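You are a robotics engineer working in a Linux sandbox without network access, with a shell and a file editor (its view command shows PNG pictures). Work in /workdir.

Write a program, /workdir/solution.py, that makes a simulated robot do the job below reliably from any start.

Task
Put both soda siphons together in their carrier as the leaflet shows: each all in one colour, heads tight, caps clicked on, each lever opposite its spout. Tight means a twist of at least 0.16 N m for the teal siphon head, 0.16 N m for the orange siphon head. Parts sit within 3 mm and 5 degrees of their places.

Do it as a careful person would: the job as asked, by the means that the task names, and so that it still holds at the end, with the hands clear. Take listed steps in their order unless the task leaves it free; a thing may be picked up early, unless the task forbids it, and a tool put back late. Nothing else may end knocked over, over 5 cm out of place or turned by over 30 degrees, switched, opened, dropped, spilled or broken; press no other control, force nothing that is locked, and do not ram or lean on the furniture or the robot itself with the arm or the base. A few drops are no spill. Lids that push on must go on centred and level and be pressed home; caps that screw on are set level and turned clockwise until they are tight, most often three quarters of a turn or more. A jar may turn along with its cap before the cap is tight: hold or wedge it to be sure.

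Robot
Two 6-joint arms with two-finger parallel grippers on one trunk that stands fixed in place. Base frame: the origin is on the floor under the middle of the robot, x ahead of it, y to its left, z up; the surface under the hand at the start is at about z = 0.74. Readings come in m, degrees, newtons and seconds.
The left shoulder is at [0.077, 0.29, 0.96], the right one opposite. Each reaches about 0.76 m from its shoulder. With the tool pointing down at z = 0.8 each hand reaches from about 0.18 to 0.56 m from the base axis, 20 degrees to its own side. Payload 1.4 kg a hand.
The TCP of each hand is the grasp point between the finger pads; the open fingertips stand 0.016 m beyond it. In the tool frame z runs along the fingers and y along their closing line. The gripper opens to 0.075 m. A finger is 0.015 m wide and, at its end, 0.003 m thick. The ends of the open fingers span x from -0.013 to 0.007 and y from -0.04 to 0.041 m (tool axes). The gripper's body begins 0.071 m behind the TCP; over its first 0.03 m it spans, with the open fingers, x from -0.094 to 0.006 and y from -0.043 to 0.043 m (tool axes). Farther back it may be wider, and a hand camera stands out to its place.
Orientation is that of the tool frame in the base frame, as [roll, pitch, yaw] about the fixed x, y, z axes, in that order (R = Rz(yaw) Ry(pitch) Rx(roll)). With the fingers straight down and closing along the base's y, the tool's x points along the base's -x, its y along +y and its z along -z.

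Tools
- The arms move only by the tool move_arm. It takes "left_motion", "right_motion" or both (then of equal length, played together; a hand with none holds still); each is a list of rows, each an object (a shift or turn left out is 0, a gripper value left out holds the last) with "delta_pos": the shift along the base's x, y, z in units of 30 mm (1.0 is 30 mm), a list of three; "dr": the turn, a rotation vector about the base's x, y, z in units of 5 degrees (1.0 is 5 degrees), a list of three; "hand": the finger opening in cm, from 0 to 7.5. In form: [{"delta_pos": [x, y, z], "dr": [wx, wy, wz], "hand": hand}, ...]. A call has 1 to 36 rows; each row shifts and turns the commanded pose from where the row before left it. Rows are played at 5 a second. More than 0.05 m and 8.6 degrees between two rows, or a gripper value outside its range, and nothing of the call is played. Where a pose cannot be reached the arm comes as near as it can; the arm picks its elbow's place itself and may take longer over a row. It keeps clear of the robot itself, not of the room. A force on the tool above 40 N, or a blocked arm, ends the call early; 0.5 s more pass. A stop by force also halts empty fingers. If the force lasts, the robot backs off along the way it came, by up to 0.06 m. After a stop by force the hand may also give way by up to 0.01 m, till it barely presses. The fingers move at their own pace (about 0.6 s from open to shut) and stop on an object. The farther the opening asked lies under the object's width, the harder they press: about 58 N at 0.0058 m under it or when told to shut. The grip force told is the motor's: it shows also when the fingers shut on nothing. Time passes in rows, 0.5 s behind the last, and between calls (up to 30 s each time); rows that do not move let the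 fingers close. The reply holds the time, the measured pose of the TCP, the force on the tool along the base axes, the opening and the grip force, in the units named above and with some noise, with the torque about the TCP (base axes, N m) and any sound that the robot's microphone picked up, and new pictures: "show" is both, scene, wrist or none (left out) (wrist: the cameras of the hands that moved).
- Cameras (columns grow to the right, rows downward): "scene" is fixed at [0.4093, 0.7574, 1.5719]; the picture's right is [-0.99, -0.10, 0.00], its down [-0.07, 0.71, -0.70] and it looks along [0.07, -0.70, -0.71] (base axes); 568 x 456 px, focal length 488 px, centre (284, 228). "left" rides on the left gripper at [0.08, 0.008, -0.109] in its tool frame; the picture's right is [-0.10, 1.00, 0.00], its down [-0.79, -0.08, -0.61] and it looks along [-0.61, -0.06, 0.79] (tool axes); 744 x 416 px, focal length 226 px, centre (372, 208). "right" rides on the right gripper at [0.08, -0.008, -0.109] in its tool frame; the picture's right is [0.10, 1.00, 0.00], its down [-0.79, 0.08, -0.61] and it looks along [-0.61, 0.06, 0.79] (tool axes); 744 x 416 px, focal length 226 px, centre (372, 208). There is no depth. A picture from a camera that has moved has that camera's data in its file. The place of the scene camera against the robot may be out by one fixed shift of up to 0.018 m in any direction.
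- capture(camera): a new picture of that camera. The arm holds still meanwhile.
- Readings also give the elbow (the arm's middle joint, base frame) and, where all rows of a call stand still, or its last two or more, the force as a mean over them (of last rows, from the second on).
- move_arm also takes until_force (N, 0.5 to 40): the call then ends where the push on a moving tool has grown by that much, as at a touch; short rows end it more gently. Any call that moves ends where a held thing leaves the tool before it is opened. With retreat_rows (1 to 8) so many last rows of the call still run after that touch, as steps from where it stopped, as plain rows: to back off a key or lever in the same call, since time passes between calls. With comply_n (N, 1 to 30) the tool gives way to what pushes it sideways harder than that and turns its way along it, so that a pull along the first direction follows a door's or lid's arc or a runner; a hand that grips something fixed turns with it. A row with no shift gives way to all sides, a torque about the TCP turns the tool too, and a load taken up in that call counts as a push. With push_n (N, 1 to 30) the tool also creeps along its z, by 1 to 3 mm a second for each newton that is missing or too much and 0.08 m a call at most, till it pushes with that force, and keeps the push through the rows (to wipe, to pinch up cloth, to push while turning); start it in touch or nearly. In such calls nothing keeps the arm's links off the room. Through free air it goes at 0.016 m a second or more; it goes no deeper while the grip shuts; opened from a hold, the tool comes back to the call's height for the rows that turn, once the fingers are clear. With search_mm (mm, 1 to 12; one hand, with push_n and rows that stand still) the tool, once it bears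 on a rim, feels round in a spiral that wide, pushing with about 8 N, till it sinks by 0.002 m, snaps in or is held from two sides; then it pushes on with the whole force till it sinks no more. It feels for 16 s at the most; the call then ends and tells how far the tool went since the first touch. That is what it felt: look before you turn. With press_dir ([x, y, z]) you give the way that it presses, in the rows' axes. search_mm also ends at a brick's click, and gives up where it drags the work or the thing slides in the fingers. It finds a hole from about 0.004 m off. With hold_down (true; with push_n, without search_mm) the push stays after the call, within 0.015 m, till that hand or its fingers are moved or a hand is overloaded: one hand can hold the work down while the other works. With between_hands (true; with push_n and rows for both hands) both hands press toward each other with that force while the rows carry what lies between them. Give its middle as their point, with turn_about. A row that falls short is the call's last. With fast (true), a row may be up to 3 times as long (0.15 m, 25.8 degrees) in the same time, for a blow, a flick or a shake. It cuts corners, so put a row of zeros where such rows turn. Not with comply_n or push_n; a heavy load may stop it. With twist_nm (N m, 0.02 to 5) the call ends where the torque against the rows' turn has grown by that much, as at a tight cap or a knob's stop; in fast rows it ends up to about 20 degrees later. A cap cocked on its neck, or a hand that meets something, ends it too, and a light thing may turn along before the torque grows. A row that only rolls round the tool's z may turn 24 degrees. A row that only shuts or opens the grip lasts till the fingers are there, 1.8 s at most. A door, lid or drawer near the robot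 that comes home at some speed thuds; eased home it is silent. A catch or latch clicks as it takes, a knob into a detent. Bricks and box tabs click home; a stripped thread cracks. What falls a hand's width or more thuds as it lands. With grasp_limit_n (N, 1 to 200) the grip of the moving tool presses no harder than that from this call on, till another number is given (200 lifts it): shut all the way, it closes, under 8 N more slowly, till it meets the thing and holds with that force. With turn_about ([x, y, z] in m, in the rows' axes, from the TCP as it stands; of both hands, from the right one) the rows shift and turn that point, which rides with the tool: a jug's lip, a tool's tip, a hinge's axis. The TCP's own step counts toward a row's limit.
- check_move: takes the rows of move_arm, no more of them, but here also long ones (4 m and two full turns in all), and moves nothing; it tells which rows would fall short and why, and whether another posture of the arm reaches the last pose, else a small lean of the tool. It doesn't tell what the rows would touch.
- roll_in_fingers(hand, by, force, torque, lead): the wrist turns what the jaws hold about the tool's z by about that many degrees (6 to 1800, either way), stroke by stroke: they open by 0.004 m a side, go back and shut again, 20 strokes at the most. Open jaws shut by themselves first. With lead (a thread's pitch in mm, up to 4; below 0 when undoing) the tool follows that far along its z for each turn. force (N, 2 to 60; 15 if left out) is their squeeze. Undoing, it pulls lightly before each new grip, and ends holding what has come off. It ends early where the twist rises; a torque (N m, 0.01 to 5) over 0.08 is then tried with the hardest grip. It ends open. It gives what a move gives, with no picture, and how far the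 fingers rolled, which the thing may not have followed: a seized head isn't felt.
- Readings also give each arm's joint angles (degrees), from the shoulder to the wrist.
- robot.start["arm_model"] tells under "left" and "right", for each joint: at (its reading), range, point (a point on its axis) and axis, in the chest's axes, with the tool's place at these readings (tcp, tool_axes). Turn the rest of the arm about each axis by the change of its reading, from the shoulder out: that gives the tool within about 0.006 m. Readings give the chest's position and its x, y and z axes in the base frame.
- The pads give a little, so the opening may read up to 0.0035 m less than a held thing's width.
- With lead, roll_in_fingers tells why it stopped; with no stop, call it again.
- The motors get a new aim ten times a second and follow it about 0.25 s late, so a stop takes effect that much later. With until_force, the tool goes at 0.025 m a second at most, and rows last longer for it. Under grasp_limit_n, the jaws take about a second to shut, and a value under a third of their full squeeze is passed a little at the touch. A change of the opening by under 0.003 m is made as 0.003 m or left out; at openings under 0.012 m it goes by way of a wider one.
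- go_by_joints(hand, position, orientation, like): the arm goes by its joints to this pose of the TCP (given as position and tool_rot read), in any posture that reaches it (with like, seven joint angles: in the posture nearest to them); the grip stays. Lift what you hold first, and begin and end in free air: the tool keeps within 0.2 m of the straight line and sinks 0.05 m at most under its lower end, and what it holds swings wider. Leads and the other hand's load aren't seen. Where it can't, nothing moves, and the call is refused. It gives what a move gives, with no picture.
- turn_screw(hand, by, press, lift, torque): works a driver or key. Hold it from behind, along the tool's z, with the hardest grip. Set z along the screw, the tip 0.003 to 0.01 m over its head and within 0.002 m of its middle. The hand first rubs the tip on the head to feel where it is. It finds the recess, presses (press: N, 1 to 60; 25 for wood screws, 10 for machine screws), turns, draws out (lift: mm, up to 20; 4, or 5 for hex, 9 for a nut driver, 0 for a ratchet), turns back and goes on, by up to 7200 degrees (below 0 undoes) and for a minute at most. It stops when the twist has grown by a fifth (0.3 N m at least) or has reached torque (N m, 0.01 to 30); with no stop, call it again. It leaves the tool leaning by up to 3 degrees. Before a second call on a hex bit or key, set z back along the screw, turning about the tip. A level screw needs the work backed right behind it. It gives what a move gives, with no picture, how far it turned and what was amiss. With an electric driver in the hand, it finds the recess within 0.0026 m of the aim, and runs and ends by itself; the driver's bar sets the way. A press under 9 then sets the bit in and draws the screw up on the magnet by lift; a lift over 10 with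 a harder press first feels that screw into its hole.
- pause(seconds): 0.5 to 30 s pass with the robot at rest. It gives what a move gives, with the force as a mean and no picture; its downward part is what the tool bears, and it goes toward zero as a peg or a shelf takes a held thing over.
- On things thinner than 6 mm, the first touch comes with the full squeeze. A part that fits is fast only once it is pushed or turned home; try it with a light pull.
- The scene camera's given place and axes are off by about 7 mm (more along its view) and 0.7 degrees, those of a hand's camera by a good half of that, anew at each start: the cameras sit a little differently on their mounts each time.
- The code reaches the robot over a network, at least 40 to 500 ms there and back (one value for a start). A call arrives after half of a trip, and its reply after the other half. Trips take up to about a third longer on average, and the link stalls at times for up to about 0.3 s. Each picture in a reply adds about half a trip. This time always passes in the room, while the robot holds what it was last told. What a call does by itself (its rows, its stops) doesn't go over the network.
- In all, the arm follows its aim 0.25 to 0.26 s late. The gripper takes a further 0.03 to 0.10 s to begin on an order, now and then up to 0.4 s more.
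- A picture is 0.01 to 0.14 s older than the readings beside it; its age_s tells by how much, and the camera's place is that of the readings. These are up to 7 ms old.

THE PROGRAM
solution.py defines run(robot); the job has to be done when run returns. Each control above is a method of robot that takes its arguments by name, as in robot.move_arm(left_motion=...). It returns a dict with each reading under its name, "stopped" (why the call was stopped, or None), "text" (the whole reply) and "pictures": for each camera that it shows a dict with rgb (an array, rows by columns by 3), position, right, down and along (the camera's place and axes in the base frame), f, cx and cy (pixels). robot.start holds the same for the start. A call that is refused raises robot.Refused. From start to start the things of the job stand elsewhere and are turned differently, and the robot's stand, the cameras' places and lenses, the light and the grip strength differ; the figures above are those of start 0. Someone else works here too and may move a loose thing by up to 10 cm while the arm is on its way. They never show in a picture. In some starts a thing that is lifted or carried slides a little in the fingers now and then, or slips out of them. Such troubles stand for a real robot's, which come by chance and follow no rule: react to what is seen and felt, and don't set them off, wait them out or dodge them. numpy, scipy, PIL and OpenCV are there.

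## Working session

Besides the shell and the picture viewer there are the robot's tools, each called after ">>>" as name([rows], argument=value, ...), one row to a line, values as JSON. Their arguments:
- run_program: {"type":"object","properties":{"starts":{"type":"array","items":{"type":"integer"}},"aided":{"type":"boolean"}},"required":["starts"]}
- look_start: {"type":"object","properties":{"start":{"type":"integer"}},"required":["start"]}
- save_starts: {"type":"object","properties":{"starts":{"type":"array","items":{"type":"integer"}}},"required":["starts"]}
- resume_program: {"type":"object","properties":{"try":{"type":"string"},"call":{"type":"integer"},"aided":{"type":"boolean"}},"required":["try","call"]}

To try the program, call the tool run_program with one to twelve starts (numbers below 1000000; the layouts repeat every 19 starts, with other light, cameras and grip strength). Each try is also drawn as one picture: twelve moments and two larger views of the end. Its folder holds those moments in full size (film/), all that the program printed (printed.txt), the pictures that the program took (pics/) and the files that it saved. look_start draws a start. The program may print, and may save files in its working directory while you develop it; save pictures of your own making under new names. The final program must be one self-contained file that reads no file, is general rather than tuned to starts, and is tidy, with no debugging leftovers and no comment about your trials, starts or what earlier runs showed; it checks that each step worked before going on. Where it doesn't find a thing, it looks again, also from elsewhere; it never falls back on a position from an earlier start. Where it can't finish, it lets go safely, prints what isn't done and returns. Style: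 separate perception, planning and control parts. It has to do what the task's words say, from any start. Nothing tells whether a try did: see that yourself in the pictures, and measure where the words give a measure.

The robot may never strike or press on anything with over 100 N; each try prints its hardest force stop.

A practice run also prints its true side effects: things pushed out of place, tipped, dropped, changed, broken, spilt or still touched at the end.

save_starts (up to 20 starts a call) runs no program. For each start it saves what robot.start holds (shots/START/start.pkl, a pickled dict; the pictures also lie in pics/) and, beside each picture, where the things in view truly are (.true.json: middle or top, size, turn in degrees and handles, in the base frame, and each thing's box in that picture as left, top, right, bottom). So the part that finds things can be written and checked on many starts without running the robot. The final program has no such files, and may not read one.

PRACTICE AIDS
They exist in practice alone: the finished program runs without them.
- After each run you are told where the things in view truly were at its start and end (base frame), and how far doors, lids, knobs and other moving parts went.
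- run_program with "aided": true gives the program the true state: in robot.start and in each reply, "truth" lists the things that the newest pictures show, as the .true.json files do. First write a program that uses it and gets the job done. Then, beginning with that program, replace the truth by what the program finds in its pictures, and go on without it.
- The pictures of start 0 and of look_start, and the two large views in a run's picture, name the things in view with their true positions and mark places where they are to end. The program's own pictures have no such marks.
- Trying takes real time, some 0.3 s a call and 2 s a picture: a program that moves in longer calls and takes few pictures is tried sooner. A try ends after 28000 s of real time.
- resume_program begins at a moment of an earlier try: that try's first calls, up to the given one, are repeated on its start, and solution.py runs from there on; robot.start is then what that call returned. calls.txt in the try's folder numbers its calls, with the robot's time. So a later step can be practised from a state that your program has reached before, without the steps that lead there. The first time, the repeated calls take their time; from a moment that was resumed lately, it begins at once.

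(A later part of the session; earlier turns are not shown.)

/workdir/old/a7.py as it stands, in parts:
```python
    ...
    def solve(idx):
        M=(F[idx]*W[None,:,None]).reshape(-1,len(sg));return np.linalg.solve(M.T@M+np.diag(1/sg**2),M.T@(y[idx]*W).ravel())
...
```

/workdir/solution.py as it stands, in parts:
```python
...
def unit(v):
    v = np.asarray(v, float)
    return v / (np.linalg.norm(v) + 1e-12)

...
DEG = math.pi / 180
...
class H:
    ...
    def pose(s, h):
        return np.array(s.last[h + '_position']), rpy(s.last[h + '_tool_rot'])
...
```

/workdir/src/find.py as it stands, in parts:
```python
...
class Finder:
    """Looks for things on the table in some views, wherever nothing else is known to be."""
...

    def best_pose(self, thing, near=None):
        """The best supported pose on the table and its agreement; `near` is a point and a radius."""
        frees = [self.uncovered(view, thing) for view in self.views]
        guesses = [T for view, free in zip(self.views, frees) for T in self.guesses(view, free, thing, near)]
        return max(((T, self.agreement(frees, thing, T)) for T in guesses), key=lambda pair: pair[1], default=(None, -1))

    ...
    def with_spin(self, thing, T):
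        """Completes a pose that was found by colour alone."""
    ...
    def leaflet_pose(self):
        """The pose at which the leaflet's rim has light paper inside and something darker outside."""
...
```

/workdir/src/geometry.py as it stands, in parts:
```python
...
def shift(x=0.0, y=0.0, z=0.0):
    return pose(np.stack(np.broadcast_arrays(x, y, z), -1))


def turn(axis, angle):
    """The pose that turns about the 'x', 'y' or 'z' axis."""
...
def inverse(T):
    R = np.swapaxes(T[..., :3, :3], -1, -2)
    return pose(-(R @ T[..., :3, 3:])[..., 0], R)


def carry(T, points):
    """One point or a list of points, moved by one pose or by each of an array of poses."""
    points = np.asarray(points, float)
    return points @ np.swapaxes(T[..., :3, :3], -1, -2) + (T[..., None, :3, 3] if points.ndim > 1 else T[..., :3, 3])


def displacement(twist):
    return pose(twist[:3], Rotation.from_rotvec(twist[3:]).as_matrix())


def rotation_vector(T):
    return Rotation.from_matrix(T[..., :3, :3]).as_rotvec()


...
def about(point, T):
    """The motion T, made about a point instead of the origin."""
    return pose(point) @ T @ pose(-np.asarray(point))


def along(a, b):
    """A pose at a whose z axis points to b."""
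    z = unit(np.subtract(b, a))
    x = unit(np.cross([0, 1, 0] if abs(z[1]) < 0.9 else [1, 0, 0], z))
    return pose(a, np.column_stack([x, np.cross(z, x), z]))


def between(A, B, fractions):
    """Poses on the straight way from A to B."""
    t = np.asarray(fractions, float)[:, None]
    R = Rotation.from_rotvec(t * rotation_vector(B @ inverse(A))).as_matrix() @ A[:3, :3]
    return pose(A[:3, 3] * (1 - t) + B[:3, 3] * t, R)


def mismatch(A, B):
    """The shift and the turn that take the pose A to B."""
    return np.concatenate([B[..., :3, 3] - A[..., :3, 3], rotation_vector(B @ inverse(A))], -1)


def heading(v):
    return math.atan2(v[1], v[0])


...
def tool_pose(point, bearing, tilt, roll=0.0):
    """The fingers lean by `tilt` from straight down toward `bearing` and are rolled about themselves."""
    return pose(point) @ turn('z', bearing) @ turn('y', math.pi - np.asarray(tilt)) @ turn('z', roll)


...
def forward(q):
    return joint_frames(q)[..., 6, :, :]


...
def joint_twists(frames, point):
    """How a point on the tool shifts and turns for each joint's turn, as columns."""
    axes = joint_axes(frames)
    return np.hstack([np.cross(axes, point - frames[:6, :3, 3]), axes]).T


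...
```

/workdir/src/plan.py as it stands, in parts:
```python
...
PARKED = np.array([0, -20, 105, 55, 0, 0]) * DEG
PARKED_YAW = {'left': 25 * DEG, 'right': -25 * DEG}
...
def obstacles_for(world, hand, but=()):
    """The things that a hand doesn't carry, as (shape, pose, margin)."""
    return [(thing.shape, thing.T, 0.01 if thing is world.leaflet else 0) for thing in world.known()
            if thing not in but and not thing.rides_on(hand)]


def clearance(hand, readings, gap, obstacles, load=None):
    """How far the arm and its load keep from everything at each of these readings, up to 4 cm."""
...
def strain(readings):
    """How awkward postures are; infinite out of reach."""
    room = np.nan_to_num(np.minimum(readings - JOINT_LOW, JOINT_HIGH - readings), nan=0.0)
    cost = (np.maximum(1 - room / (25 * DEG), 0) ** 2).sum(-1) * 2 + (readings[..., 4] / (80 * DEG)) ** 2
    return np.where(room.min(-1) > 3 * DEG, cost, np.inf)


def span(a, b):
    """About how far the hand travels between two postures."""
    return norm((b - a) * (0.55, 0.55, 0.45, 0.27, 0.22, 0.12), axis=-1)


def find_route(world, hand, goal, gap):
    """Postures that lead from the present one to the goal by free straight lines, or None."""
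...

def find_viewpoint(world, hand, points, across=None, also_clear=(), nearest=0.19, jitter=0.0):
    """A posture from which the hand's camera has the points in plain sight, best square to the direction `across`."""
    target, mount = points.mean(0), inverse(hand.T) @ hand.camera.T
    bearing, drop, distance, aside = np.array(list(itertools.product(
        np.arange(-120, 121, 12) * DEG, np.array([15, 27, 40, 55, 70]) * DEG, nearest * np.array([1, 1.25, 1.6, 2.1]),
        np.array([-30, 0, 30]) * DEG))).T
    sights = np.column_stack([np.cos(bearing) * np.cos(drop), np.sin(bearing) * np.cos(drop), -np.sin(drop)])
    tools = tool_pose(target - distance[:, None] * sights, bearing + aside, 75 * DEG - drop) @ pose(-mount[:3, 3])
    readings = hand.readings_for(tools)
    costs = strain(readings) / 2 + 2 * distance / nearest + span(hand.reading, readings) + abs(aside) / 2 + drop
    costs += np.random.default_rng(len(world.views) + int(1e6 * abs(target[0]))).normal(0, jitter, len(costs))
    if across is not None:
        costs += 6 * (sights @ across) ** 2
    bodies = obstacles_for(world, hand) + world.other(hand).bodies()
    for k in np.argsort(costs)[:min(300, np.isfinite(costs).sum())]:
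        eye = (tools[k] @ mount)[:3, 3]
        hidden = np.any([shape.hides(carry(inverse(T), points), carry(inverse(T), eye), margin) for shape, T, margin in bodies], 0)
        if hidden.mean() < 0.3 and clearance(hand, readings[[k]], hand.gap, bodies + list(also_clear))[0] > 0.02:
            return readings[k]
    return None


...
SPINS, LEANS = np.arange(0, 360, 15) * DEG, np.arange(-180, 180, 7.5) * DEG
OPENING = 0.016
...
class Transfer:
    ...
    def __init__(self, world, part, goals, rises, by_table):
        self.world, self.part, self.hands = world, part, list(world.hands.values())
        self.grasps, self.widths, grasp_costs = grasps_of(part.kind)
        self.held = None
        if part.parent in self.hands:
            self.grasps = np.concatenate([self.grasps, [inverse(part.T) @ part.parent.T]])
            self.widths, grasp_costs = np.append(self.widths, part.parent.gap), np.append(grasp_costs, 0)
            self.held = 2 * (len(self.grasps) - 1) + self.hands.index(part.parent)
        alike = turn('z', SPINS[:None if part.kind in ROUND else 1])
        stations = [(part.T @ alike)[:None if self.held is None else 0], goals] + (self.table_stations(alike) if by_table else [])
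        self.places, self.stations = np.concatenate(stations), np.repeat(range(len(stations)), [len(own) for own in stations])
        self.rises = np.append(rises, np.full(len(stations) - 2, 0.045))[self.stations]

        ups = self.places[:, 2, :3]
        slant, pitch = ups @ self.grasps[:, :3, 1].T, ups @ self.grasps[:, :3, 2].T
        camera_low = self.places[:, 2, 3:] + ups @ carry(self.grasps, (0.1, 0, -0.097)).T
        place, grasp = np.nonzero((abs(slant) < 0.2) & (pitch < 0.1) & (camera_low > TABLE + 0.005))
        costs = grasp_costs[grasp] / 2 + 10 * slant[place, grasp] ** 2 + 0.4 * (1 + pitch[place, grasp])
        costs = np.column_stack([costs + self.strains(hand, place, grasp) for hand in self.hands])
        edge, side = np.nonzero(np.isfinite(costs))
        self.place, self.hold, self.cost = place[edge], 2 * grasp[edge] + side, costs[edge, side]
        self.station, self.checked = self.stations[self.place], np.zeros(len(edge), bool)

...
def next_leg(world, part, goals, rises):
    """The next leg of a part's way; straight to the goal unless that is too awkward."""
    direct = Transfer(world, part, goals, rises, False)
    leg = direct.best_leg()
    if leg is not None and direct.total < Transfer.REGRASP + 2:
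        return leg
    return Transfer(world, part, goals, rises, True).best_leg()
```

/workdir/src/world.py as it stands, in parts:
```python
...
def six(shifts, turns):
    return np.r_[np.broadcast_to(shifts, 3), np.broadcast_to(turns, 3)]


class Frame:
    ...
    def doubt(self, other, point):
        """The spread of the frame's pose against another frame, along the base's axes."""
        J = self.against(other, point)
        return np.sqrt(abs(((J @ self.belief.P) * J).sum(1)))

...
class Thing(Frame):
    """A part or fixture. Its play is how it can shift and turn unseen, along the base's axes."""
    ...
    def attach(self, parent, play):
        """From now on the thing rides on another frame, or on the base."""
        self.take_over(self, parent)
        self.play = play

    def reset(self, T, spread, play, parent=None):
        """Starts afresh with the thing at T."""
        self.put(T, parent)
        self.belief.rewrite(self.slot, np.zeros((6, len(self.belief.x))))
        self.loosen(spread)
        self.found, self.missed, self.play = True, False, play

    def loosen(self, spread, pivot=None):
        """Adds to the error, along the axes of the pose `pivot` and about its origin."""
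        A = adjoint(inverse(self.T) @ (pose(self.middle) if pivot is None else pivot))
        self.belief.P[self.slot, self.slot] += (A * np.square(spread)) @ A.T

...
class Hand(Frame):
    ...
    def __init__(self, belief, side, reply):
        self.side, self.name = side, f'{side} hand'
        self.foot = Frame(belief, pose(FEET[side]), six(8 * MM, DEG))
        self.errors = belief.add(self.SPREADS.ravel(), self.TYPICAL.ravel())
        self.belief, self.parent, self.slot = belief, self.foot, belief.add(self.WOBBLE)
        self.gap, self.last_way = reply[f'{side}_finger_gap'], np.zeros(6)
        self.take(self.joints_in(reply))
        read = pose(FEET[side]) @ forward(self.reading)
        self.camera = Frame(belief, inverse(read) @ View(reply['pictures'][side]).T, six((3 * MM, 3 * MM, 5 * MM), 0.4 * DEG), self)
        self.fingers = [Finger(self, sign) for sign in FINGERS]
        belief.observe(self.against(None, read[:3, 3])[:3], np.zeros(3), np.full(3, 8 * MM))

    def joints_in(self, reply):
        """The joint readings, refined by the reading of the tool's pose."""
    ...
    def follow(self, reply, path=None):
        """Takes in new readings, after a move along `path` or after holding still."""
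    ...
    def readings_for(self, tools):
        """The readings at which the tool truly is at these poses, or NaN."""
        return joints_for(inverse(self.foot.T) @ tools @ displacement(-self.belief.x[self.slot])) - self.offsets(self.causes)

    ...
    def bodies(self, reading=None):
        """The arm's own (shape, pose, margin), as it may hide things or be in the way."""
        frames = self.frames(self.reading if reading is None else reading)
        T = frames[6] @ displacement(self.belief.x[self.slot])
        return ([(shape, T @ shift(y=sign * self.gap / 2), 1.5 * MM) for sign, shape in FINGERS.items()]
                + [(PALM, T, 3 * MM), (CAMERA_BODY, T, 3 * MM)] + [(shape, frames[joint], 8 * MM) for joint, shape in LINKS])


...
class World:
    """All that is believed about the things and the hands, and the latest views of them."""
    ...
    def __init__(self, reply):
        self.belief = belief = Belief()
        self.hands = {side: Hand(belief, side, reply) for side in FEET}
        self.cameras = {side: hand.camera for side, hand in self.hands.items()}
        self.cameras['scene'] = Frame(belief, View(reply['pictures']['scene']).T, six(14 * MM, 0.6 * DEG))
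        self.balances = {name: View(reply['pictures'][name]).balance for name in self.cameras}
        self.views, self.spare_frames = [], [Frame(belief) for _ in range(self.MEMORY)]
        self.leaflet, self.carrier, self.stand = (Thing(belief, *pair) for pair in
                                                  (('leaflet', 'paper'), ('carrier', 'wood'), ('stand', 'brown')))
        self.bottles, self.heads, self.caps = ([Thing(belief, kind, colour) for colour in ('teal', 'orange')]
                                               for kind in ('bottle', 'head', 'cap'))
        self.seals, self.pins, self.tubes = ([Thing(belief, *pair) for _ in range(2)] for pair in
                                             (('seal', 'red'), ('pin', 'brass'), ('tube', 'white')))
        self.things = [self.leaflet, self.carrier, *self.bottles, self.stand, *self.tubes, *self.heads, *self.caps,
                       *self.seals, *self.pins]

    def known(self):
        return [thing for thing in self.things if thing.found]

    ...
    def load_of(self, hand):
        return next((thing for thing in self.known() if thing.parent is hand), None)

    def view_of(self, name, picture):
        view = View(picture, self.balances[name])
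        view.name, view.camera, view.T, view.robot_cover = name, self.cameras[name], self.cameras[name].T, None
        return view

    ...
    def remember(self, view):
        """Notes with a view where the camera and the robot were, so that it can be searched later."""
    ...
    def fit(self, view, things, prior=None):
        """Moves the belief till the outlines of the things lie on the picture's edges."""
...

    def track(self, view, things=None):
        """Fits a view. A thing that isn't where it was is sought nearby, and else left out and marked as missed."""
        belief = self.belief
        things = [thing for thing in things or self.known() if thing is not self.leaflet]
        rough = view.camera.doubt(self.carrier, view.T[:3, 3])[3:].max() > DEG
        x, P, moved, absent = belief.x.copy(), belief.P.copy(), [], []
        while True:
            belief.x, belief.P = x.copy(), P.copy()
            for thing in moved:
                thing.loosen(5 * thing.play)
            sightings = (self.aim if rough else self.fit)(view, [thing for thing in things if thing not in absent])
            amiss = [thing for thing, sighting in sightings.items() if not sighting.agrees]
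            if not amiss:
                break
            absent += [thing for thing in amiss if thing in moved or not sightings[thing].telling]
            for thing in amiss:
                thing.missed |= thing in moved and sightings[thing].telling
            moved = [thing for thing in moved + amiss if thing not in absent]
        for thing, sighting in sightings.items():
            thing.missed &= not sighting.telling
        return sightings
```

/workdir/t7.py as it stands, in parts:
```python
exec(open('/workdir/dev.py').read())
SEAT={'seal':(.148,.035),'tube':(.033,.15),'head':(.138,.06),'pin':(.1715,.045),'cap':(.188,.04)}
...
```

```bash
cd /workdir && cat > src/control.py <<'EOF'
# ======================================================================================
# Control: one arm
# ======================================================================================

class Setback(Exception):
    """Something didn't go as planned; the step may be tried anew."""


def eased(rows):
    return (1 - np.cos(np.linspace(0, math.pi, rows + 1)[1:])) / 2


class Arm:
    """Drives an arm joint by joint. Each joint is a spring with dry friction, so its command has to lead it."""
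    STIFFNESS = np.array([80, 80, 80, 10, 10, 10.0])
    FRICTION = np.array([0.4, 1.3, 1.1, 1.0, 0.7, 0.6]) * DEG
    BREAKAWAY, PULSE_GAIN = np.array([0.8, 2.1, 1.2, 1.15, 0.95, 0.75]) * DEG, 2.2
    ROW = six(0.046, 8 * DEG)
    SUBSETS = np.array(list(itertools.product((0, 1), repeat=6)))[1:]

    def __init__(self, robot, world, hand):
        self.robot, self.world, self.hand = robot, world, hand
        self.leads, self.kicks = np.outer((1, -1), self.FRICTION), np.outer((1, -1), self.BREAKAWAY)
        self.command, self.heard, self.burden = hand.reading.copy(), '', 0.0

    def yielding(self, force):
        """How far the joints' commands must lie off for the tool to exert a force."""
        frames = self.hand.frames(self.hand.reading)
        return joint_twists(frames, frames[6, :3, 3])[:3].T @ force / self.STIFFNESS

    @property
    def slack(self):
        """The commands' offset at which no joint creeps."""
        return self.leads.mean(0) + self.yielding(self.burden * UP)

    def call(self, method, path=None, **arguments):
        try:
            reply = method(**arguments)
        except self.robot.Refused as refusal:
            raise Setback(f'a move of the {self.hand.name} was refused: {refusal}') from refusal
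        self.hand.follow(reply, path)
        self.world.other(self.hand).follow(reply)
        self.heard += ' '.join(line for line in reply['text'].split('\n') if 'sound' in line or 'heard' in line)
        if reply['stopped']:
            self.command = self.hand.joints_in(reply)
            raise Setback(reply['stopped'])
        return reply

    def send(self, commands, path=None, gap=None, **options):
        """Plays joint commands as rows, split up where a row would be too long."""
        stations = [self.command]
        for command in commands:
            step = mismatch(forward(stations[-1]), forward(command)) / self.ROW
            stations += list(np.linspace(stations[-1], command, 2 + int(max(norm(step[:3]), norm(step[3:]))))[1:])
        for first in range(0, len(stations) - 1, 36):
            own = np.array(stations[first:first + 37])
            steps = mismatch(forward(own[:-1]), forward(own[1:])) / six(0.03, 5 * DEG)
            rows = [{'delta_pos': step[:3].tolist(), 'dr': step[3:].tolist()} for step in steps]
            if gap is not None:
                rows[0]['hand'] = float(np.clip(100 * gap, 0, 7.5))
            self.command = own[-1]
            reply = self.call(self.robot.move_arm, own if path is None else path, **{f'{self.hand.side}_motion': rows}, **options)
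        return reply

    def run(self, path, gap=None, free=True, **options):
        """Follows joint readings row by row. In free air, what is left of the way corrects the leads."""
        if not np.isfinite(path).all():
            raise Setback(f"the {self.hand.name} can't reach there")
        start, centre = self.hand.reading, self.slack
        moving = np.ptp(np.vstack([start, path]), axis=0) > 0.3 * DEG
        commands, way, turned_at = [], np.zeros(6), start
        for k, q in enumerate(path):
            ahead = path[min(k + 2, len(path) - 1)] - (path[k - 1] if k else start)
            new_way = np.where(moving & (abs(ahead) > 0.1 * DEG), np.sign(ahead), way)
            kick, turned_at = 1 + 0.3 * (new_way != way), np.where(new_way != way, q, turned_at)
            way = new_way
            commands.append(np.where(moving, q, start) + centre + way * kick * (self.leads[0] - self.leads[1]) / 2)
        self.send([*commands, commands[-1], commands[-1], np.where(moving, path[-1], start) + centre], path, gap, **options)
        if free:
            miss = (path[-1] - self.hand.reading).clip(-DEG, DEG) * (abs(path[-1] - turned_at) > 2 * DEG)
            self.leads += 0.4 * miss * (way == np.array([[1], [-1]]))

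    def follow_route(self, route, gap=None):
        path = [self.hand.reading]
        for q in route:
            path += list(path[-1] + np.outer(eased(3 + int(span(path[-1], q) / 0.028)), q - path[-1]))
        self.run(np.array(path[1:]), gap)

    def glide(self, tool, step=0.012, **options):
        """Moves the tool along a straight line, by about `step` in each row."""
        way = mismatch(self.hand.T, tool)
        rows = 2 + int(max(norm(way[:3]), 0.15 * norm(way[3:])) / step)
        self.run(self.hand.readings_for(between(self.hand.T, tool, eased(rows))), **options)

    def pulse(self, turns):
        """Turns joints by about so much with one short kick, and learns how hard they need to be kicked."""
        start, ways = self.hand.reading, np.sign(turns) == np.array([[1], [-1]])
        kick = (self.kicks * ways).sum(0) + self.PULSE_GAIN * turns
        self.send([start + self.slack + kick, start + self.slack + turns], [start + turns])
        miss = turns - (self.hand.reading - start)
        self.kicks += ways * np.clip(0.8 * miss, -0.25 * DEG, 0.25 * DEG)
        self.kicks = np.outer((1, -1), self.BREAKAWAY) * np.clip(abs(self.kicks) / self.BREAKAWAY, 0.4, 1.8)

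    def error(self, tool, point, tolerance, axes=np.eye(3)):
        """What is left of the way to `tool` at a point that rides with it, and the joints' effects, in tolerances."""
        T = self.hand.T
        weights = block_diag(axes.T, axes.T) / tolerance[:, None]
        miss = mismatch(pose(point), tool @ inverse(T) @ pose(point))
        return weights @ miss, weights @ joint_twists(self.hand.frames(self.hand.reading), point)

    def trim(self, tool, tolerance, point=None, axes=np.eye(3), pulses=12):
        """Nudges the tool to within a tolerance of a pose, each time with those joints that promise most."""
        held = np.zeros(3) if point is None else carry(inverse(self.hand.T), point)
        for _ in range(pulses):
            miss, J = self.error(tool, carry(self.hand.T, held), tolerance, axes)
            if abs(miss).max() < 1:
                return True
            effects, options = (J * J).sum(0), []
            for used in self.SUBSETS:
                turns = np.linalg.solve((J * used).T @ (J * used) + np.diag(0.1 * effects), (J * used).T @ miss)
                left = miss - J @ turns
                options.append((left @ left + effects @ (0.1 * turns ** 2 + used * (0.07 * DEG) ** 2), turns))
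            turns = min(options, key=lambda option: option[0])[1]
            if span(turns, 0) > 0.014:
                self.glide(tool)
            else:
                self.pulse(turns)
        return abs(self.error(tool, carry(self.hand.T, held), tolerance, axes)[0]).max() < 1

    def press(self, force, direction=-UP):
        """Pushes with about that force for a moment, and lets up again."""
        rest, push = self.hand.reading + self.slack, self.yielding(force * direction)
        rows = 2 + int(force / 4)
        self.send([rest + push * t for t in (*np.linspace(0, 1, rows + 1)[1:], 1, *np.linspace(1, 0, rows // 2 + 2)[1:])], [self.hand.reading])

    def fingers(self, gap, force=None):
        """Opens the fingers to a gap, or shuts them with a force."""
        rows, limit = [{'hand': float(np.clip(100 * gap, 0, 7.5))}], {} if force is None else {'grasp_limit_n': force}
        self.call(self.robot.move_arm, **{f'{self.hand.side}_motion': rows}, **limit)
EOF
cat > src/job.py <<'EOF'
# ======================================================================================
# Control: looking about and moving things
# ======================================================================================

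# Tool poses of the left hand that overlook the table from a safe height: x, y, bearing, tilt, roll.
LOOKOUTS = [(0.36, 0.1, -35, 8, -15), (0.48, 0.14, 0, 30, 20), (0.48, 0.42, -5, 30, -20), (0.35, 0.42, 30, 8, 25)]
# For each kind of part: the grip's force and its weight in N, and how high it is lifted.
HANDLING = {'bottle': (40, 1.0, 0.06), 'seal': (8, 0, 0.04), 'tube': (20, 0, 0.075), 'head': (40, 0.4, 0.045),
            'pin': (25, 0.2, 0.04), 'cap': (25, 0.1, 0.04)}
IN_GRIP = six((MM, 0.15 * MM, MM), (0.5 * DEG, 2 * DEG, 0.5 * DEG))


class Worker:
    """Both arms and all cameras, working on the estimate of the world."""

    def __init__(self, robot):
        self.robot, self.world = robot, World(robot.start)
        self.arms = {hand: Arm(robot, self.world, hand) for hand in self.world.hands.values()}
        self.random = np.random.default_rng(0)

    # ---- Looking

    def look(self, name, picture=None, with_fingers=False):
        world = self.world
        view = world.view_of(name, picture or self.robot.capture(camera=name)['pictures'][name])
        if with_fingers:
            world.fit(view, world.hands[name].fingers)
        sightings = world.track(view)
        world.remember(view)
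        return sightings

    def find(self, things, views, near=None):
        """Seeks in the latest views those of the things that aren't known."""
        world = self.world
        finder, new = Finder(world, world.views[-views:]), []
        for thing in (thing for thing in things if not thing.found):
            T, agreement = finder.best_pose(thing, near)
            if agreement > (0.15 if thing.kind == 'pin' else 0.25):
                spread = six((6 * MM, 6 * MM, 0), (0, 0, 8 * DEG)) + (thing.kind == 'head') * six(0.2 * MM, 2 * DEG)
                thing.reset(finder.with_spin(thing, T), spread, Thing.SLIDES)
                new.append(thing)
        if world.stand in new:
            for tube, sign in zip(world.tubes, (1, -1)):
                if not tube.found and not tube.upset:
                    tube.reset(world.stand.T @ shift(sign * STAND_HOLE, 0, STAND_FLOOR), six((0.3 * MM, 0.3 * MM, 0), (DEG, DEG, 0)),
                               Thing.FIXED, world.stand)
                    new.append(tube)
        for view in finder.views if new else []:
            world.fit(view, new)

    def tour(self, hand, wanted, scatter=0.0):
        """Looks over the hand's half of the table, seeking the wanted things in each picture."""
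        sign = 1 if hand.side == 'left' else -1
        for k, lookout in enumerate(LOOKOUTS[::sign]):
            x, y, bearing, tilt, roll = self.random.normal(lookout, scatter * np.array([0.03, 0.06, 15, 6, 15]))
            tool = tool_pose((x, sign * y, 0.99 + 0.03 * scatter), sign * bearing * DEG, tilt * DEG, sign * roll * DEG)
            empty = self.world.load_of(hand) is None
            if self.travel(hand, hand.readings_for(tool), (0.075, 0.03)[k % 2] if empty else None, needed=False):
                self.look(hand.side, with_fingers=empty and not scatter)
                self.find(wanted, 3)
        self.park(hand)

    def survey(self):
        """Finds the big things first and learns the arms' errors from them, then finds the small ones."""
        world, pictures = self.world, self.robot.start['pictures']
        big = [world.carrier, *world.bottles, world.stand]
        self.look('scene', pictures['scene'])
        self.find(big, 1)
        for side in world.hands:
            self.look(side, pictures[side], with_fingers=True)
        self.find(big, 3)
        for hand in world.hands.values():
            self.tour(hand, big)
        self.look('scene')
        world.leaflet.reset(Finder(world, world.views).leaflet_pose(), np.zeros(6), Thing.SLIDES)
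        self.find([thing for thing in world.things if thing.kind != 'tube'], World.MEMORY)

    def search(self, thing):
        """Seeks a thing that isn't known or isn't where it was: first around its last place, then all over the table."""
        world, last = self.world, thing.middle if thing.found or thing.upset else None
        thing.found = False
        for name in world.cameras:
            self.look(name)
        self.find([thing], 3)
        for hand in () if last is None else sorted(self.arms, key=lambda hand: norm(last - hand.foot.T[:3, 3])):
            if not thing.found and self.watch(hand, np.array([[*last[:2], TABLE + 0.05]]), nearest=0.28, jitter=0.7):
                self.look(hand.side)
                self.find([thing], 3)
        for hand in [*self.arms] * 2:
            if not thing.found:
                self.tour(hand, [thing], scatter=1.0)
                self.find([thing], 6)
        if not thing.found:
            raise Setback(f'the {thing.name} is nowhere to be seen')

    # ---- Moving through free air

    def travel(self, hand, goal, gap=None, needed=True, then=()):
        """Takes a hand to a posture; the other one makes way for that, and for the postures that come then."""
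        world, other = self.world, self.world.other(hand)
        widest = max(hand.gap, gap or 0)
        if np.isfinite(strain(goal)) and (needed or clearance(hand, goal[None], widest, obstacles_for(world, hand))[0] > 0.015):
            for making_way in (False, True):
                if making_way:
                    self.park(other)
                postures = np.vstack([goal, *then])
                if making_way or min(clearance(hand, postures, widest, other.bodies()) - clearance(hand, postures, widest, [])) > -0.01:
                    route = find_route(world, hand, goal, widest)
                    if route is not None:
                        self.arms[hand].follow_route(route, gap)
                        return True
        if needed:
            raise Setback(f'the {hand.name} finds no free way')
        return False

    def park(self, hand):
        goal = PARKED + np.eye(6)[0] * PARKED_YAW[hand.side]
        route = find_route(self.world, hand, goal, hand.gap) if span(hand.reading, goal) > 0.03 else None
        if route is not None:
            self.arms[hand].follow_route(route)

    def watch(self, hand, points, **wishes):
        """Takes a hand's camera to where it sees the points."""
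        goal = find_viewpoint(self.world, hand, points, **wishes)
        route = None if goal is None else find_route(self.world, hand, goal, hand.gap)
        if route is not None and span(hand.reading, goal) > 0.02:
            self.arms[hand].follow_route(route)
        return route is not None

    def hover(self, leg, gap=None):
        hand = leg.hand
        self.travel(hand, hand.readings_for(shift(z=leg.rise) @ leg.tool), gap, then=[hand.readings_for(leg.tool)])

    def rise(self, hand, height, **options):
        self.arms[hand].glide(shift(z=height) @ hand.T, **options)

    # ---- Taking and letting go

    def check_sight(self, hand, *things):
        """Looks with a hand's camera, and makes sure that the things are still where they are believed."""
        load = self.world.load_of(hand)
        if load is not None:
            load.loosen(0.3 * IN_GRIP, pose(hand.T[:3, 3], hand.T[:3, :3]))
        self.look(hand.side)
        for thing in things:
            if thing.missed:
                raise Setback(f"the {thing.name} isn't where it was")

    def take(self, part, leg):
        hand, arm = leg.hand, self.arms[leg.hand]
        grasp = inverse(part.T) @ leg.tool
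        self.hover(leg, leg.width + OPENING)
        part.loosen(part.play)
        self.check_sight(hand, part)
        if norm(mismatch(leg.tool, part.T @ grasp)[:3]) > 0.012:
            raise Setback(f'the {part.name} has shifted')
        arm.trim(shift(z=leg.rise) @ part.T @ grasp, six((3 * MM, 3 * MM, 10 * MM), 4 * DEG))
        arm.glide(shift(z=4 * MM) @ part.T @ grasp)
        self.check_sight(hand, part)
        arm.trim(part.T @ grasp, six(MM, 2 * DEG))
        self.grip(hand, part, leg.width)
        self.rise(hand, leg.rise)
        self.check_sight(hand, part)

    def grip(self, hand, part, width):
        """Shuts the fingers, which centre the part and square it up."""
        force, weight, _ = HANDLING[part.kind]
        self.arms[hand].fingers(0, force)
        if not -5 * MM < hand.gap - width < 2 * MM:
            part.loosen(4 * part.play)
            self.arms[hand].fingers(width + OPENING)
            raise Setback(f'the fingers missed the {part.name}')
        held = inverse(hand.T) @ part.T
        nearest = held[:3, 3] - (held[:3, 3] @ held[:3, 2]) * held[:3, 2]
        squaring = np.cross(held[:3, 2], held[:3, 2] * (1, 0, 1))
        held = shift(y=-nearest[1]) @ about(nearest, displacement(six(0, squaring))) @ held
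        part.reset(hand.T @ held, np.zeros(6), Thing.LOOSE, hand)
        part.loosen(IN_GRIP, hand.T)
        part.loosen(six(0, (0, 0, 4 * DEG)), part.T)
        self.arms[hand].burden = weight

    def release(self, hand, part, support, play, opening=OPENING):
        self.arms[hand].burden = 0.0
        part.attach(support, play)
        self.arms[hand].fingers(hand.gap + opening)

    def set_down(self, part, leg):
        hand, arm = leg.hand, self.arms[leg.hand]
        self.hover(leg)
        self.check_sight(hand, part)
        arm.glide(shift(z=7 * MM) @ leg.place @ inverse(part.T) @ hand.T)
        self.check_sight(hand, part)
        arm.trim(shift(z=MM) @ leg.place @ inverse(part.T) @ hand.T, six((5 * MM, 5 * MM, 1.2 * MM), (1.5 * DEG, 1.5 * DEG, 4 * DEG)), part.middle)
        landing = pose((part.middle - carry(leg.place, part.shape.middle)) * (1, 1, 0)) @ leg.place
        self.release(hand, part, None, Thing.SLIDES)
        part.reset(landing, 2 * Thing.SLIDES + (part.kind == 'head') * six(0.2 * MM, DEG), Thing.SLIDES)
        self.rise(hand, leg.rise)
        self.check_sight(hand, part)

    def bring(self, part, goals, rise):
        """Gets hold of a part so that it can go to one of the goals, and hovers with it over that one."""
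        for _ in range(9):
            leg = next_leg(self.world, part, goals(), (HANDLING[part.kind][2], rise))
            if leg is None:
                break
            if part.parent not in self.arms:
                self.take(part, leg)
            elif leg.at_goal:
                self.hover(leg)
                return leg
            else:
                self.set_down(part, leg)
        raise Setback(f'there is no way to bring the {part.name} to its place')


# ======================================================================================
# The job
# ======================================================================================

class Joint:
    """How a part sits on its base: where, how deep in, and how nearly it must be aimed."""

    def __init__(self, part, base, place, depth, aim):
        self.part, self.base, self.place, self.depth, self.aim = part, base, place, depth * MM, aim * MM

    def goals(self):
        return self.base.T @ self.place @ turn('z', SPINS[:1 if self.part.kind == 'cap' else None])

    def seat(self):
        """The part's pose once it is home; all but caps may keep the turn that they have."""
        T = self.base.T @ self.place
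        spin = 0 if self.part.kind == 'cap' else heading((inverse(T) @ self.part.T)[:2, 0])
        return T @ turn('z', spin)

    def offset(self):
        """Where the part is, seen from its seat."""
        return mismatch(np.eye(4), inverse(self.seat()) @ self.part.T)


class Assembler(Worker):
    """Puts the parts together."""

    def joints(self):
        world = self.world
        seals, tubes, pins = (sorted(pair, key=lambda part: -part.T[1, 3]) for pair in (world.seals, world.tubes, world.pins))
        return ([Joint(bottle, world.carrier, shift(0, y, POCKET_FLOOR), 39, 0.8) for bottle, y in zip(world.bottles, (POCKET_Y, -POCKET_Y))]
                + [Joint(*pair, shift(z=0.148), 7, 0.3) for pair in zip(seals, world.bottles)]
                + [Joint(*pair, shift(z=0.033), 130, 0.35) for pair in zip(tubes, world.bottles)]
                + [Joint(*pair, shift(z=0.138), 33, 0.35) for pair in zip(world.heads, world.bottles)]
                + [Joint(*pair, shift(z=0.0335), 22.5, 0.3) for pair in zip(pins, world.heads)]
                + [Joint(*pair, shift(z=0.05), 15.5, 0.3) for pair in zip(world.caps, world.heads)])

    def look_at_joint(self, hand, joint, watched):
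        self.check_sight(hand, joint.part, joint.base)
        if watched:
            self.look(self.world.other(hand).side)

    def call_observer(self, hand, joint):
        """Brings the other hand's camera to see the joint from the side."""
        seat, eye = joint.seat(), hand.camera.T[:3, 3]
        points = carry(seat, np.outer([0.004, 0.008, 0.012], UP) + joint.depth * UP)
        seated = hand.readings_for(seat @ inverse(joint.part.T) @ hand.T)
        return self.watch(self.world.other(hand), points, across=unit((points[0] - eye) * (1, 1, 0)),
                          also_clear=hand.bodies(seated) if np.isfinite(seated).all() else (), through=[joint.part])

    def enter(self, hand, joint, watched):
        """Aims the part at its hole along the arc that the shoulder alone will give, then lowers it along that arc."""
        arm, part = self.arms[hand], joint.part
        for looks in itertools.count():
            entry = joint.seat() @ shift(z=joint.depth)
            frames = hand.frames(hand.reading)
            arc = joint_twists(frames, entry[:3, 3])[:3, 1]
            start = pose(-unit(arc) * 3.5 * MM) @ entry @ inverse(part.T) @ hand.T
            tolerance, axes = six((joint.aim, joint.aim, 1.5 * MM), (1.2 * DEG, 1.2 * DEG, 2 * DEG)), along(np.zeros(3), arc)[:3, :3]
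            if looks > 4 or looks and abs(arm.error(start, part.T[:3, 3], tolerance, axes)[0]).max() < 1.3:
                break
            arm.trim(start, tolerance, part.T[:3, 3], axes, pulses=16)
            self.look_at_joint(hand, joint, watched)
        goal = max(joint.depth - 0.006, 0.002)
        for _ in range(8):
            left = joint.offset()[2] - goal
            if left < 0.7 * MM:
                return True
            before = joint.offset()[2]
            arm.pulse(np.eye(6)[1] * min(left, 0.003) / norm(arc))
        return False

    def insert(self, joint):
        part = joint.part
        hand = self.bring(part, joint.goals, joint.depth + 0.025).hand
        arm = self.arms[hand]
        joint.base.loosen(joint.base.play)
        self.check_sight(hand, part, joint.base)
        watched = self.call_observer(hand, joint)
        arm.glide(joint.seat() @ shift(z=joint.depth + 0.008) @ inverse(part.T) @ hand.T)
        self.look_at_joint(hand, joint, watched)
        entered = self.enter(hand, joint, watched)
        self.look_at_joint(hand, joint, watched)
        if not entered:
            raise Setback(f"the {part.name} doesn't go in")
        arm.glide(joint.seat() @ inverse(part.T) @ hand.T, step=0.005, free=False)
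        self.look_at_joint(hand, joint, watched)
        self.release(hand, part, joint.base, Thing.LOOSE)
        part.loosen(Thing.LOOSE)
        self.rise(hand, 0.045)
        self.look_at_joint(hand, joint, watched)


def run(robot):
    assembler = Assembler(robot)
    assembler.survey()
    for joint in assembler.joints():
        assembler.insert(joint)
EOF
python3 - <<'EOF'
import os
os.chdir('/workdir')
def sub(fn,a,b,cnt=1):
    s=open(fn).read()
    assert a in s,(fn,a)
    open(fn,'w').write(s.replace(a,b,cnt))
sub('src/plan.py',"also_clear=(), nearest","also_clear=(), through=(), nearest")
sub('src/plan.py',"""carry(inverse(T), eye), margin) for shape, T, margin in bodies], 0)""","""carry(inverse(T), eye), margin) for shape, T, margin in opaque], 0)""")
sub('src/plan.py',"""    bodies = obstacles_for(world, hand) + world.other(hand).bodies()
    for k in""","""    bodies, opaque = (obstacles_for(world, hand, but) + world.other(hand).bodies() for but in ((), through))
    for k in""")
sub('src/plan.py',"(abs(slant) < 0.2)","(abs(slant) < np.where(abs(ups[:, 2:]) < 0.5, 0.75, 0.2))")
sub('src/plan.py',"10 * slant[place, grasp] ** 2","5 * slant[place, grasp] ** 2")
sub('src/world.py',"things = [thing for thing in things or self.known() if thing is not self.leaflet]","things = [thing for thing in self.known() if thing is not self.leaflet]")
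sub('src/world.py',"def track(self, view, things=None):","def track(self, view):")
EOF
cat > src/debug.py <<'EOF'
# ---- development only
import pickle, time, traceback, sys, os, json
np.set_printoptions(precision=2, suppress=True, linewidth=200)
DEV = json.load(open('/workdir/dev.json'))
class Log:
    f = open('log.txt', 'w', buffering=1); data = open('log.pkl', 'wb'); calls = 0; clock = 0; depth = 0; worker = None; looks = 0
def note(*a): print(f'{Log.calls:4d} {Log.clock:6.1f} ' + '  ' * Log.depth + ' '.join(str(x) for x in a), file=Log.f)
def record(*a): pickle.dump((Log.calls, *a), Log.data); Log.data.flush()
def mmdeg(v): return np.array2string(np.asarray(v) / six(MM, DEG), precision=1, floatmode='fixed')
def snapshot(k):
    w = k.world; frames = [w.cameras['scene'], *w.things, *w.hands.values()]
    return dict(x=w.belief.x.copy(), P=w.belief.P.copy(), balances=w.balances,
                things=[dict(local=t.local, parent=None if t.parent is None else frames.index(t.parent), found=t.found, missed=t.missed, upset=t.upset, play=t.play) for t in w.things],
                cams={n: c.local for n, c in w.cameras.items()},
                hands={s: dict(reading=h.reading, causes=h.causes, gap=h.gap, last_way=h.last_way) for s, h in w.hands.items()},
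                arms={h.side: {n: np.copy(v) if isinstance(v, np.ndarray) else v for n, v in a.__dict__.items() if n not in ('robot', 'world', 'hand')} for h, a in k.arms.items()})
def restore(k, s):
    w = k.world; frames = [w.cameras['scene'], *w.things, *w.hands.values()]
    w.belief.x, w.belief.P, w.balances = s['x'].copy(), s['P'].copy(), s['balances']
    for t, d in zip(w.things, s['things']):
        t.__dict__.update(d); t.parent = None if d['parent'] is None else frames[d['parent']]
    for n, c in w.cameras.items(): c.local = s['cams'][n]
    for n, h in w.hands.items():
        h.__dict__.update(s['hands'][n]); k.arms[h].__dict__.update(s['arms'][n])
def records(run):
    f = open(f'/workdir/runs/{run}/log.pkl', 'rb')
    while True:
        try: yield pickle.load(f)
        except Exception: return
class Spy:
    def __init__(s, robot): s.robot, s.start, s.Refused, s.truth = robot, robot.start, robot.Refused, None
    def __getattr__(s, name):
        def call(**k):
            out = getattr(s.robot, name)(**k)
            Log.calls += 1; Log.clock = out.get('clock', Log.clock); s.truth = out.get('truth', s.truth)
            extra = [l for l in out['text'].split('\n') if l and not l.startswith(('left_', 'right_', 'chest', 'clock', 'left joints', 'right joints', 'stops so far'))]
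            if extra and name != 'capture': note('  TEXT', extra)
            record('call', name, k, {n: v for n, v in out.items() if n != 'pictures'})
            return out
        return call
def traced(cls, name, say=lambda *a, **k: '', after=None):
    f = getattr(cls, name)
    def g(*a, **k):
        s = say(*a, **k)
        if s is not None: note(name, s)
        Log.depth += s is not None
        try: r = f(*a, **k)
        except Setback as e:
            if not hasattr(e, 'told'): e.told = 1; note('SETBACK', e)
            raise
        finally: Log.depth -= s is not None
        if after: after(r, *a, **k)
        return r
    setattr(cls, name, g)
def legsay(k, part, leg): return f'{part.name} {leg.hand.side} lean {math.degrees(math.acos(-leg.grasp[2, 2])):.0f} at {leg.place[:3, 3]} q {np.round(leg.hand.readings_for(leg.tool) / DEG)}'
_track = World.track
def track(w, view):
    before = snapshot(Log.worker); c0 = view.camera.T; T0 = {t: inverse(c0) @ t.T for t in w.known()}
    r = _track(w, view)
    record('look', view.name, before, snapshot(Log.worker)['x'])
    c1 = view.camera.T
    jump = lambda t: norm(carry(T0[t], t.shape.middle) - carry(inverse(c1), t.middle)) / MM
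    note('look', view.name, 'cam', '%.1fmm %.2fdeg' % (norm(c1[:3, 3] - c0[:3, 3]) / MM, norm(rotation_vector(c1 @ inverse(c0))) / DEG),
         ' '.join(f'{t.colour[0]}{t.kind}:{s.length:.0f}/{s.edged:.1f}' + (f'^{jump(t):.1f}' if jump(t) > 1 else '') for t, s in r.items() if s.length > 25),
         *[f'MISSED:{t.name}' for t in w.known() if t.missed])
    return r
World.track = track
_run, _pulse = Arm.run, Arm.pulse
def run_(a, path, *x, **k):
    q0 = a.hand.reading; leads = a.leads.copy(); _run(a, path, *x, **k)
    record('run', a.hand.side, q0, path, a.hand.reading, leads, a.burden)
    note('run', a.hand.side, len(path), 'rows miss', np.round((a.hand.reading - path[-1]) / DEG, 1), mmdeg(mismatch(forward(path[-1]), forward(a.hand.reading))))
def pulse_(a, turns):
    q0 = a.hand.reading; kicks = a.kicks.copy(); _pulse(a, turns)
    record('pulse', a.hand.side, q0, turns, a.hand.reading, kicks, a.leads.copy(), a.burden)
    if DEV.get('pulses'): note('pulse', turns / DEG, '->', (a.hand.reading - q0) / DEG)
Arm.run, Arm.pulse = run_, pulse_
_trim = Arm.trim
def trim_(a, tool, tolerance, point=None, axes=np.eye(3), **k):
    n = Log.calls; held = np.zeros(3) if point is None else carry(inverse(a.hand.T), point)
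    e = lambda: mmdeg(a.error(tool, carry(a.hand.T, held), tolerance, axes)[0] * tolerance)
    e0 = e(); r = _trim(a, tool, tolerance, point, axes, **k); note('trim', Log.calls - n, 'calls', e0, '->', e(), r); return r
Arm.trim = trim_
traced(Arm, 'fingers', lambda *a, **k: None, lambda r, a, *x, **k: note('fingers', x, f'{a.hand.gap / MM:.1f}'))
traced(Worker, 'take', legsay); traced(Worker, 'set_down', legsay)
traced(Worker, 'search', lambda k, t: t.name); traced(Worker, 'park', lambda k, h: h.side); traced(Worker, 'survey')
traced(Worker, 'watch', lambda k, h, *a, **kw: h.side, lambda r, k, h, p, **kw: note('watching', r, 'from', (h.camera.T[:3, 3] - p.mean(0)) / MM))
traced(Finder, 'best_pose', lambda *a: None, lambda r, f, t, *a: note('find', t.name, f'{r[1]:.2f}', None if r[0] is None else r[0][:3, 3]))
traced(Assembler, 'look_at_joint', lambda *a: None, lambda r, k, h, j, *a: note('OFFSET', mmdeg(j.offset()), '+-', mmdeg(j.part.doubt(j.base, j.part.T[:3, 3]))))
traced(Assembler, 'enter', lambda *a: '', lambda r, k, h, j, *a: note('entered', r, mmdeg(j.offset())))
def step_say(k, j, *a):
    record('step', j.part.name, k.world.things.index(j.part), snapshot(k)); print(Log.calls, j.part.name, end='; ')
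    if j.part.kind == DEV.get('stop'): raise SystemExit
    return 'STEP ' + j.part.name
traced(Assembler, 'insert', step_say)
_init = Worker.__init__
def init_(k, robot):
    Log.worker = k; _init(k, robot)
Worker.__init__ = init_
_main = run
def run(robot):
    t0 = time.time(); robot = Spy(robot); record('start', robot.start)
    try:
        if DEV.get('script'): exec(open('/workdir/' + DEV['script']).read(), globals(), ) or script(robot)
        else: _main(robot)
    except SystemExit: pass
    except Exception:
        s = traceback.format_exc(); note(s); print(s[-700:])
    print(f'\n{Log.calls} calls, {Log.clock:.0f} s, real {time.time() - t0:.0f} s, cpu {time.process_time():.0f} s')
EOF
cat > build.py <<'EOF'
import sys,json
N='geometry shapes parts view world find plan control job'.split()
final=sys.argv[1:]==['final']
if not final:
    N.append('debug');json.dump({a.split('=')[0]:a.split('=')[1] for a in sys.argv[1:]},open('/workdir/dev.json','w'))
open('/workdir/solution.py','w').write('\n\n'.join(open(f'/workdir/src/{n}.py').read() for n in N))
EOF
python3 build.py stop=seal pulses=1 && python3 -c "
import py_compile;py_compile.compile('solution.py')"; python3 t7.py 0 3 8 9 10 12 13 16 18
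```

```text
0 8s bottle:L30(0.3) bottle:L45(0.4) seal:L30(0.5) seal:R38(0.6) tube:L52(1.2) tube:R52(1.2) head:R113L52(1.9,3s) head:R135L52(3.5,2s) pin:L38(1.0) pin:R38(1.0) cap:R38L38(1.3) cap:R0R38(0.6)
3 6s bottle:L38(0.3) bottle:L45(0.4) seal:L38(0.6) seal:R45(1.1) tube:L52(1.2) tube:R68(1.3) head:R105L52(2.0) head:NONE!! pin:L45(1.1) pin:R52(1.1) cap:L45(0.5) cap:R0L45(1.2)
8 4s bottle:L30(0.3) bottle:L38(0.3) seal:L30(0.6) seal:L38(0.6) tube:L45(1.1) tube:L52(1.2) head:R90(1.1) head:NONE!! pin:L38(1.0) pin:L45(1.1) cap:R15L38(0.6) cap:R38L45(2.0)
9 4s bottle:L38(0.3) bottle:L45(0.4) seal:L38(0.6) seal:L45(0.6) tube:L52(1.2) tube:L68(1.3) head:R75(1.6) head:R75L52(1.4) pin:L45(1.1) pin:R52(1.8) cap:L45(0.6) cap:R0L45(1.2)
10 4s bottle:R45(0.4) bottle:R60(0.6) seal:L45(0.8) seal:R45(0.6) tube:R68(1.3) tube:R52(1.2) head:R45L52(2.9) head:R68(1.0) pin:L52(1.1) pin:R45(1.1) cap:R45(0.9) cap:R45(2.5)
12 5s bottle:L38(0.3) bottle:L45(0.4) seal:L38(0.6) seal:L45(0.7) tube:L52(1.2) tube:L68(1.3) head:R68(2.1) head:R135L52(2.8,2s) pin:L45(1.1) pin:L52(1.1) cap:R0L45(0.6) cap:L15L45(1.5)
13 4s bottle:L45(0.4) bottle:L60(0.6) seal:L45(0.6) seal:R38(1.0) tube:R68(1.3) tube:R52(1.2) head:R60(0.9) head:NONE!! pin:L52(1.1) pin:R45(1.3) cap:R30L45(1.0) cap:R30R45(1.2)
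16 4s bottle:L38(0.4) bottle:R45(0.4) seal:L45(0.6) seal:R45(0.6) tube:L68(1.3) tube:R60(1.3) head:R90R60(1.5) head:R83(1.9) pin:L45(1.1) pin:L52(1.3) cap:R0L45(0.6) cap:R45R45(2.9)
18 2s bottle:R52(0.5) bottle:L75(0.8) seal:R45(0.6) seal:R30(0.7) tube:R52(1.3) tube:R52(1.2) head:R60(1.8) head:R60(0.9) pin:NONE!! pin:R38(1.0) cap:R0R45(0.6) cap:R38(0.4)
```

>>> run_program(starts=[0], aided=true)

```text
start 0: the program ran to its end; ended at 86 s after 36 calls; force stops 0; side effects: soda bottle0 is still touched; picture: runs/008_start0/film.png
truly, at the start (base frame, m): teal siphon bottle middle [0.461, 0.403, 0.817], turned -59.0 degrees; rubber neck seal middle [0.484, 0.303, 0.747], turned 65.0 degrees; dip tube middle [0.479, -0.183, 0.819], turned -115.0 degrees; brass valve pin middle [0.449, 0.036, 0.756], turned 96.0 degrees; orange siphon bottle middle [0.564, 0.221, 0.817], turned 79.0 degrees; rubber neck seal middle [0.41, 0.047, 0.747], turned 91.0 degrees; dip tube middle [0.452, -0.241, 0.819], turned -115.0 degrees; brass valve pin middle [0.545, -0.345, 0.756], turned 4.0 degrees; teal siphon head middle [0.625, -0.257, 0.756], turned 91.0 degrees; teal lever cap middle [0.635, -0.171, 0.754], turned 176.0 degrees; orange siphon head middle [0.687, -0.354, 0.756], turned 22.0 degrees; orange lever cap middle [0.454, -0.34, 0.754], turned 94.0 degrees; siphon carrier middle [0.55, 0.02, 0.762], turned -90.0 degrees; tube stand middle [0.466, -0.212, 0.769], turned -115.0 degrees
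truly, at the end (base frame, m): teal siphon bottle middle [0.548, 0.082, 0.868], turned -96.0 degrees; rubber neck seal middle [0.484, 0.303, 0.747], turned 65.0 degrees; brass valve pin middle [0.449, 0.036, 0.756], turned 96.0 degrees; orange siphon bottle middle [0.564, 0.221, 0.817], turned 79.0 degrees; rubber neck seal middle [0.41, 0.047, 0.747], turned 91.0 degrees; teal lever cap middle [0.635, -0.171, 0.754], turned 176.0 degrees; orange siphon head middle [0.687, -0.354, 0.756], turned 22.0 degrees; siphon carrier middle [0.55, 0.02, 0.762], turned -90.0 degrees; tube stand middle [0.466, -0.212, 0.769], turned -115.0 degrees; soda siphon leaflet middle [0.845, -0.022, 0.873], turned -110.0 degrees
19 teal bottle; on.py", line 1813, in run
    assembler.insert(joint)
    ~~~~~~~~~~~~~~~~^^^^^^^
  File "solution.py", line 1862, in g
    try: r = f(*a, **k)
             ~^^^^^^^^^
  File "solution.py", line 1796, in insert
    self.look_at_joint(hand, joint, watched)
    ~~~~~~~~~~~~~~~~~~^^^^^^^^^^^^^^^^^^^^^^
  File "solution.py", line 1862, in g
    try: r = f(*a, **k)
             ~^^^^^^^^^
  File "solution.py", line 1754, in look_at_joint
    self.check_sight(hand, joint.part, joint.base)
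    ~~~~~~~~~~~~~~~~^^^^^^^^^^^^^^^^^^^^^^^^^^^^^^
  File "solution.py", line 1647, in check_sight
    raise Setback(f"the {thing.name} isn't where it was")
<run_path>.Setback: the teal bottle isn't where it was


36 calls, 85 s, real 114 s, cpu 14 s
```

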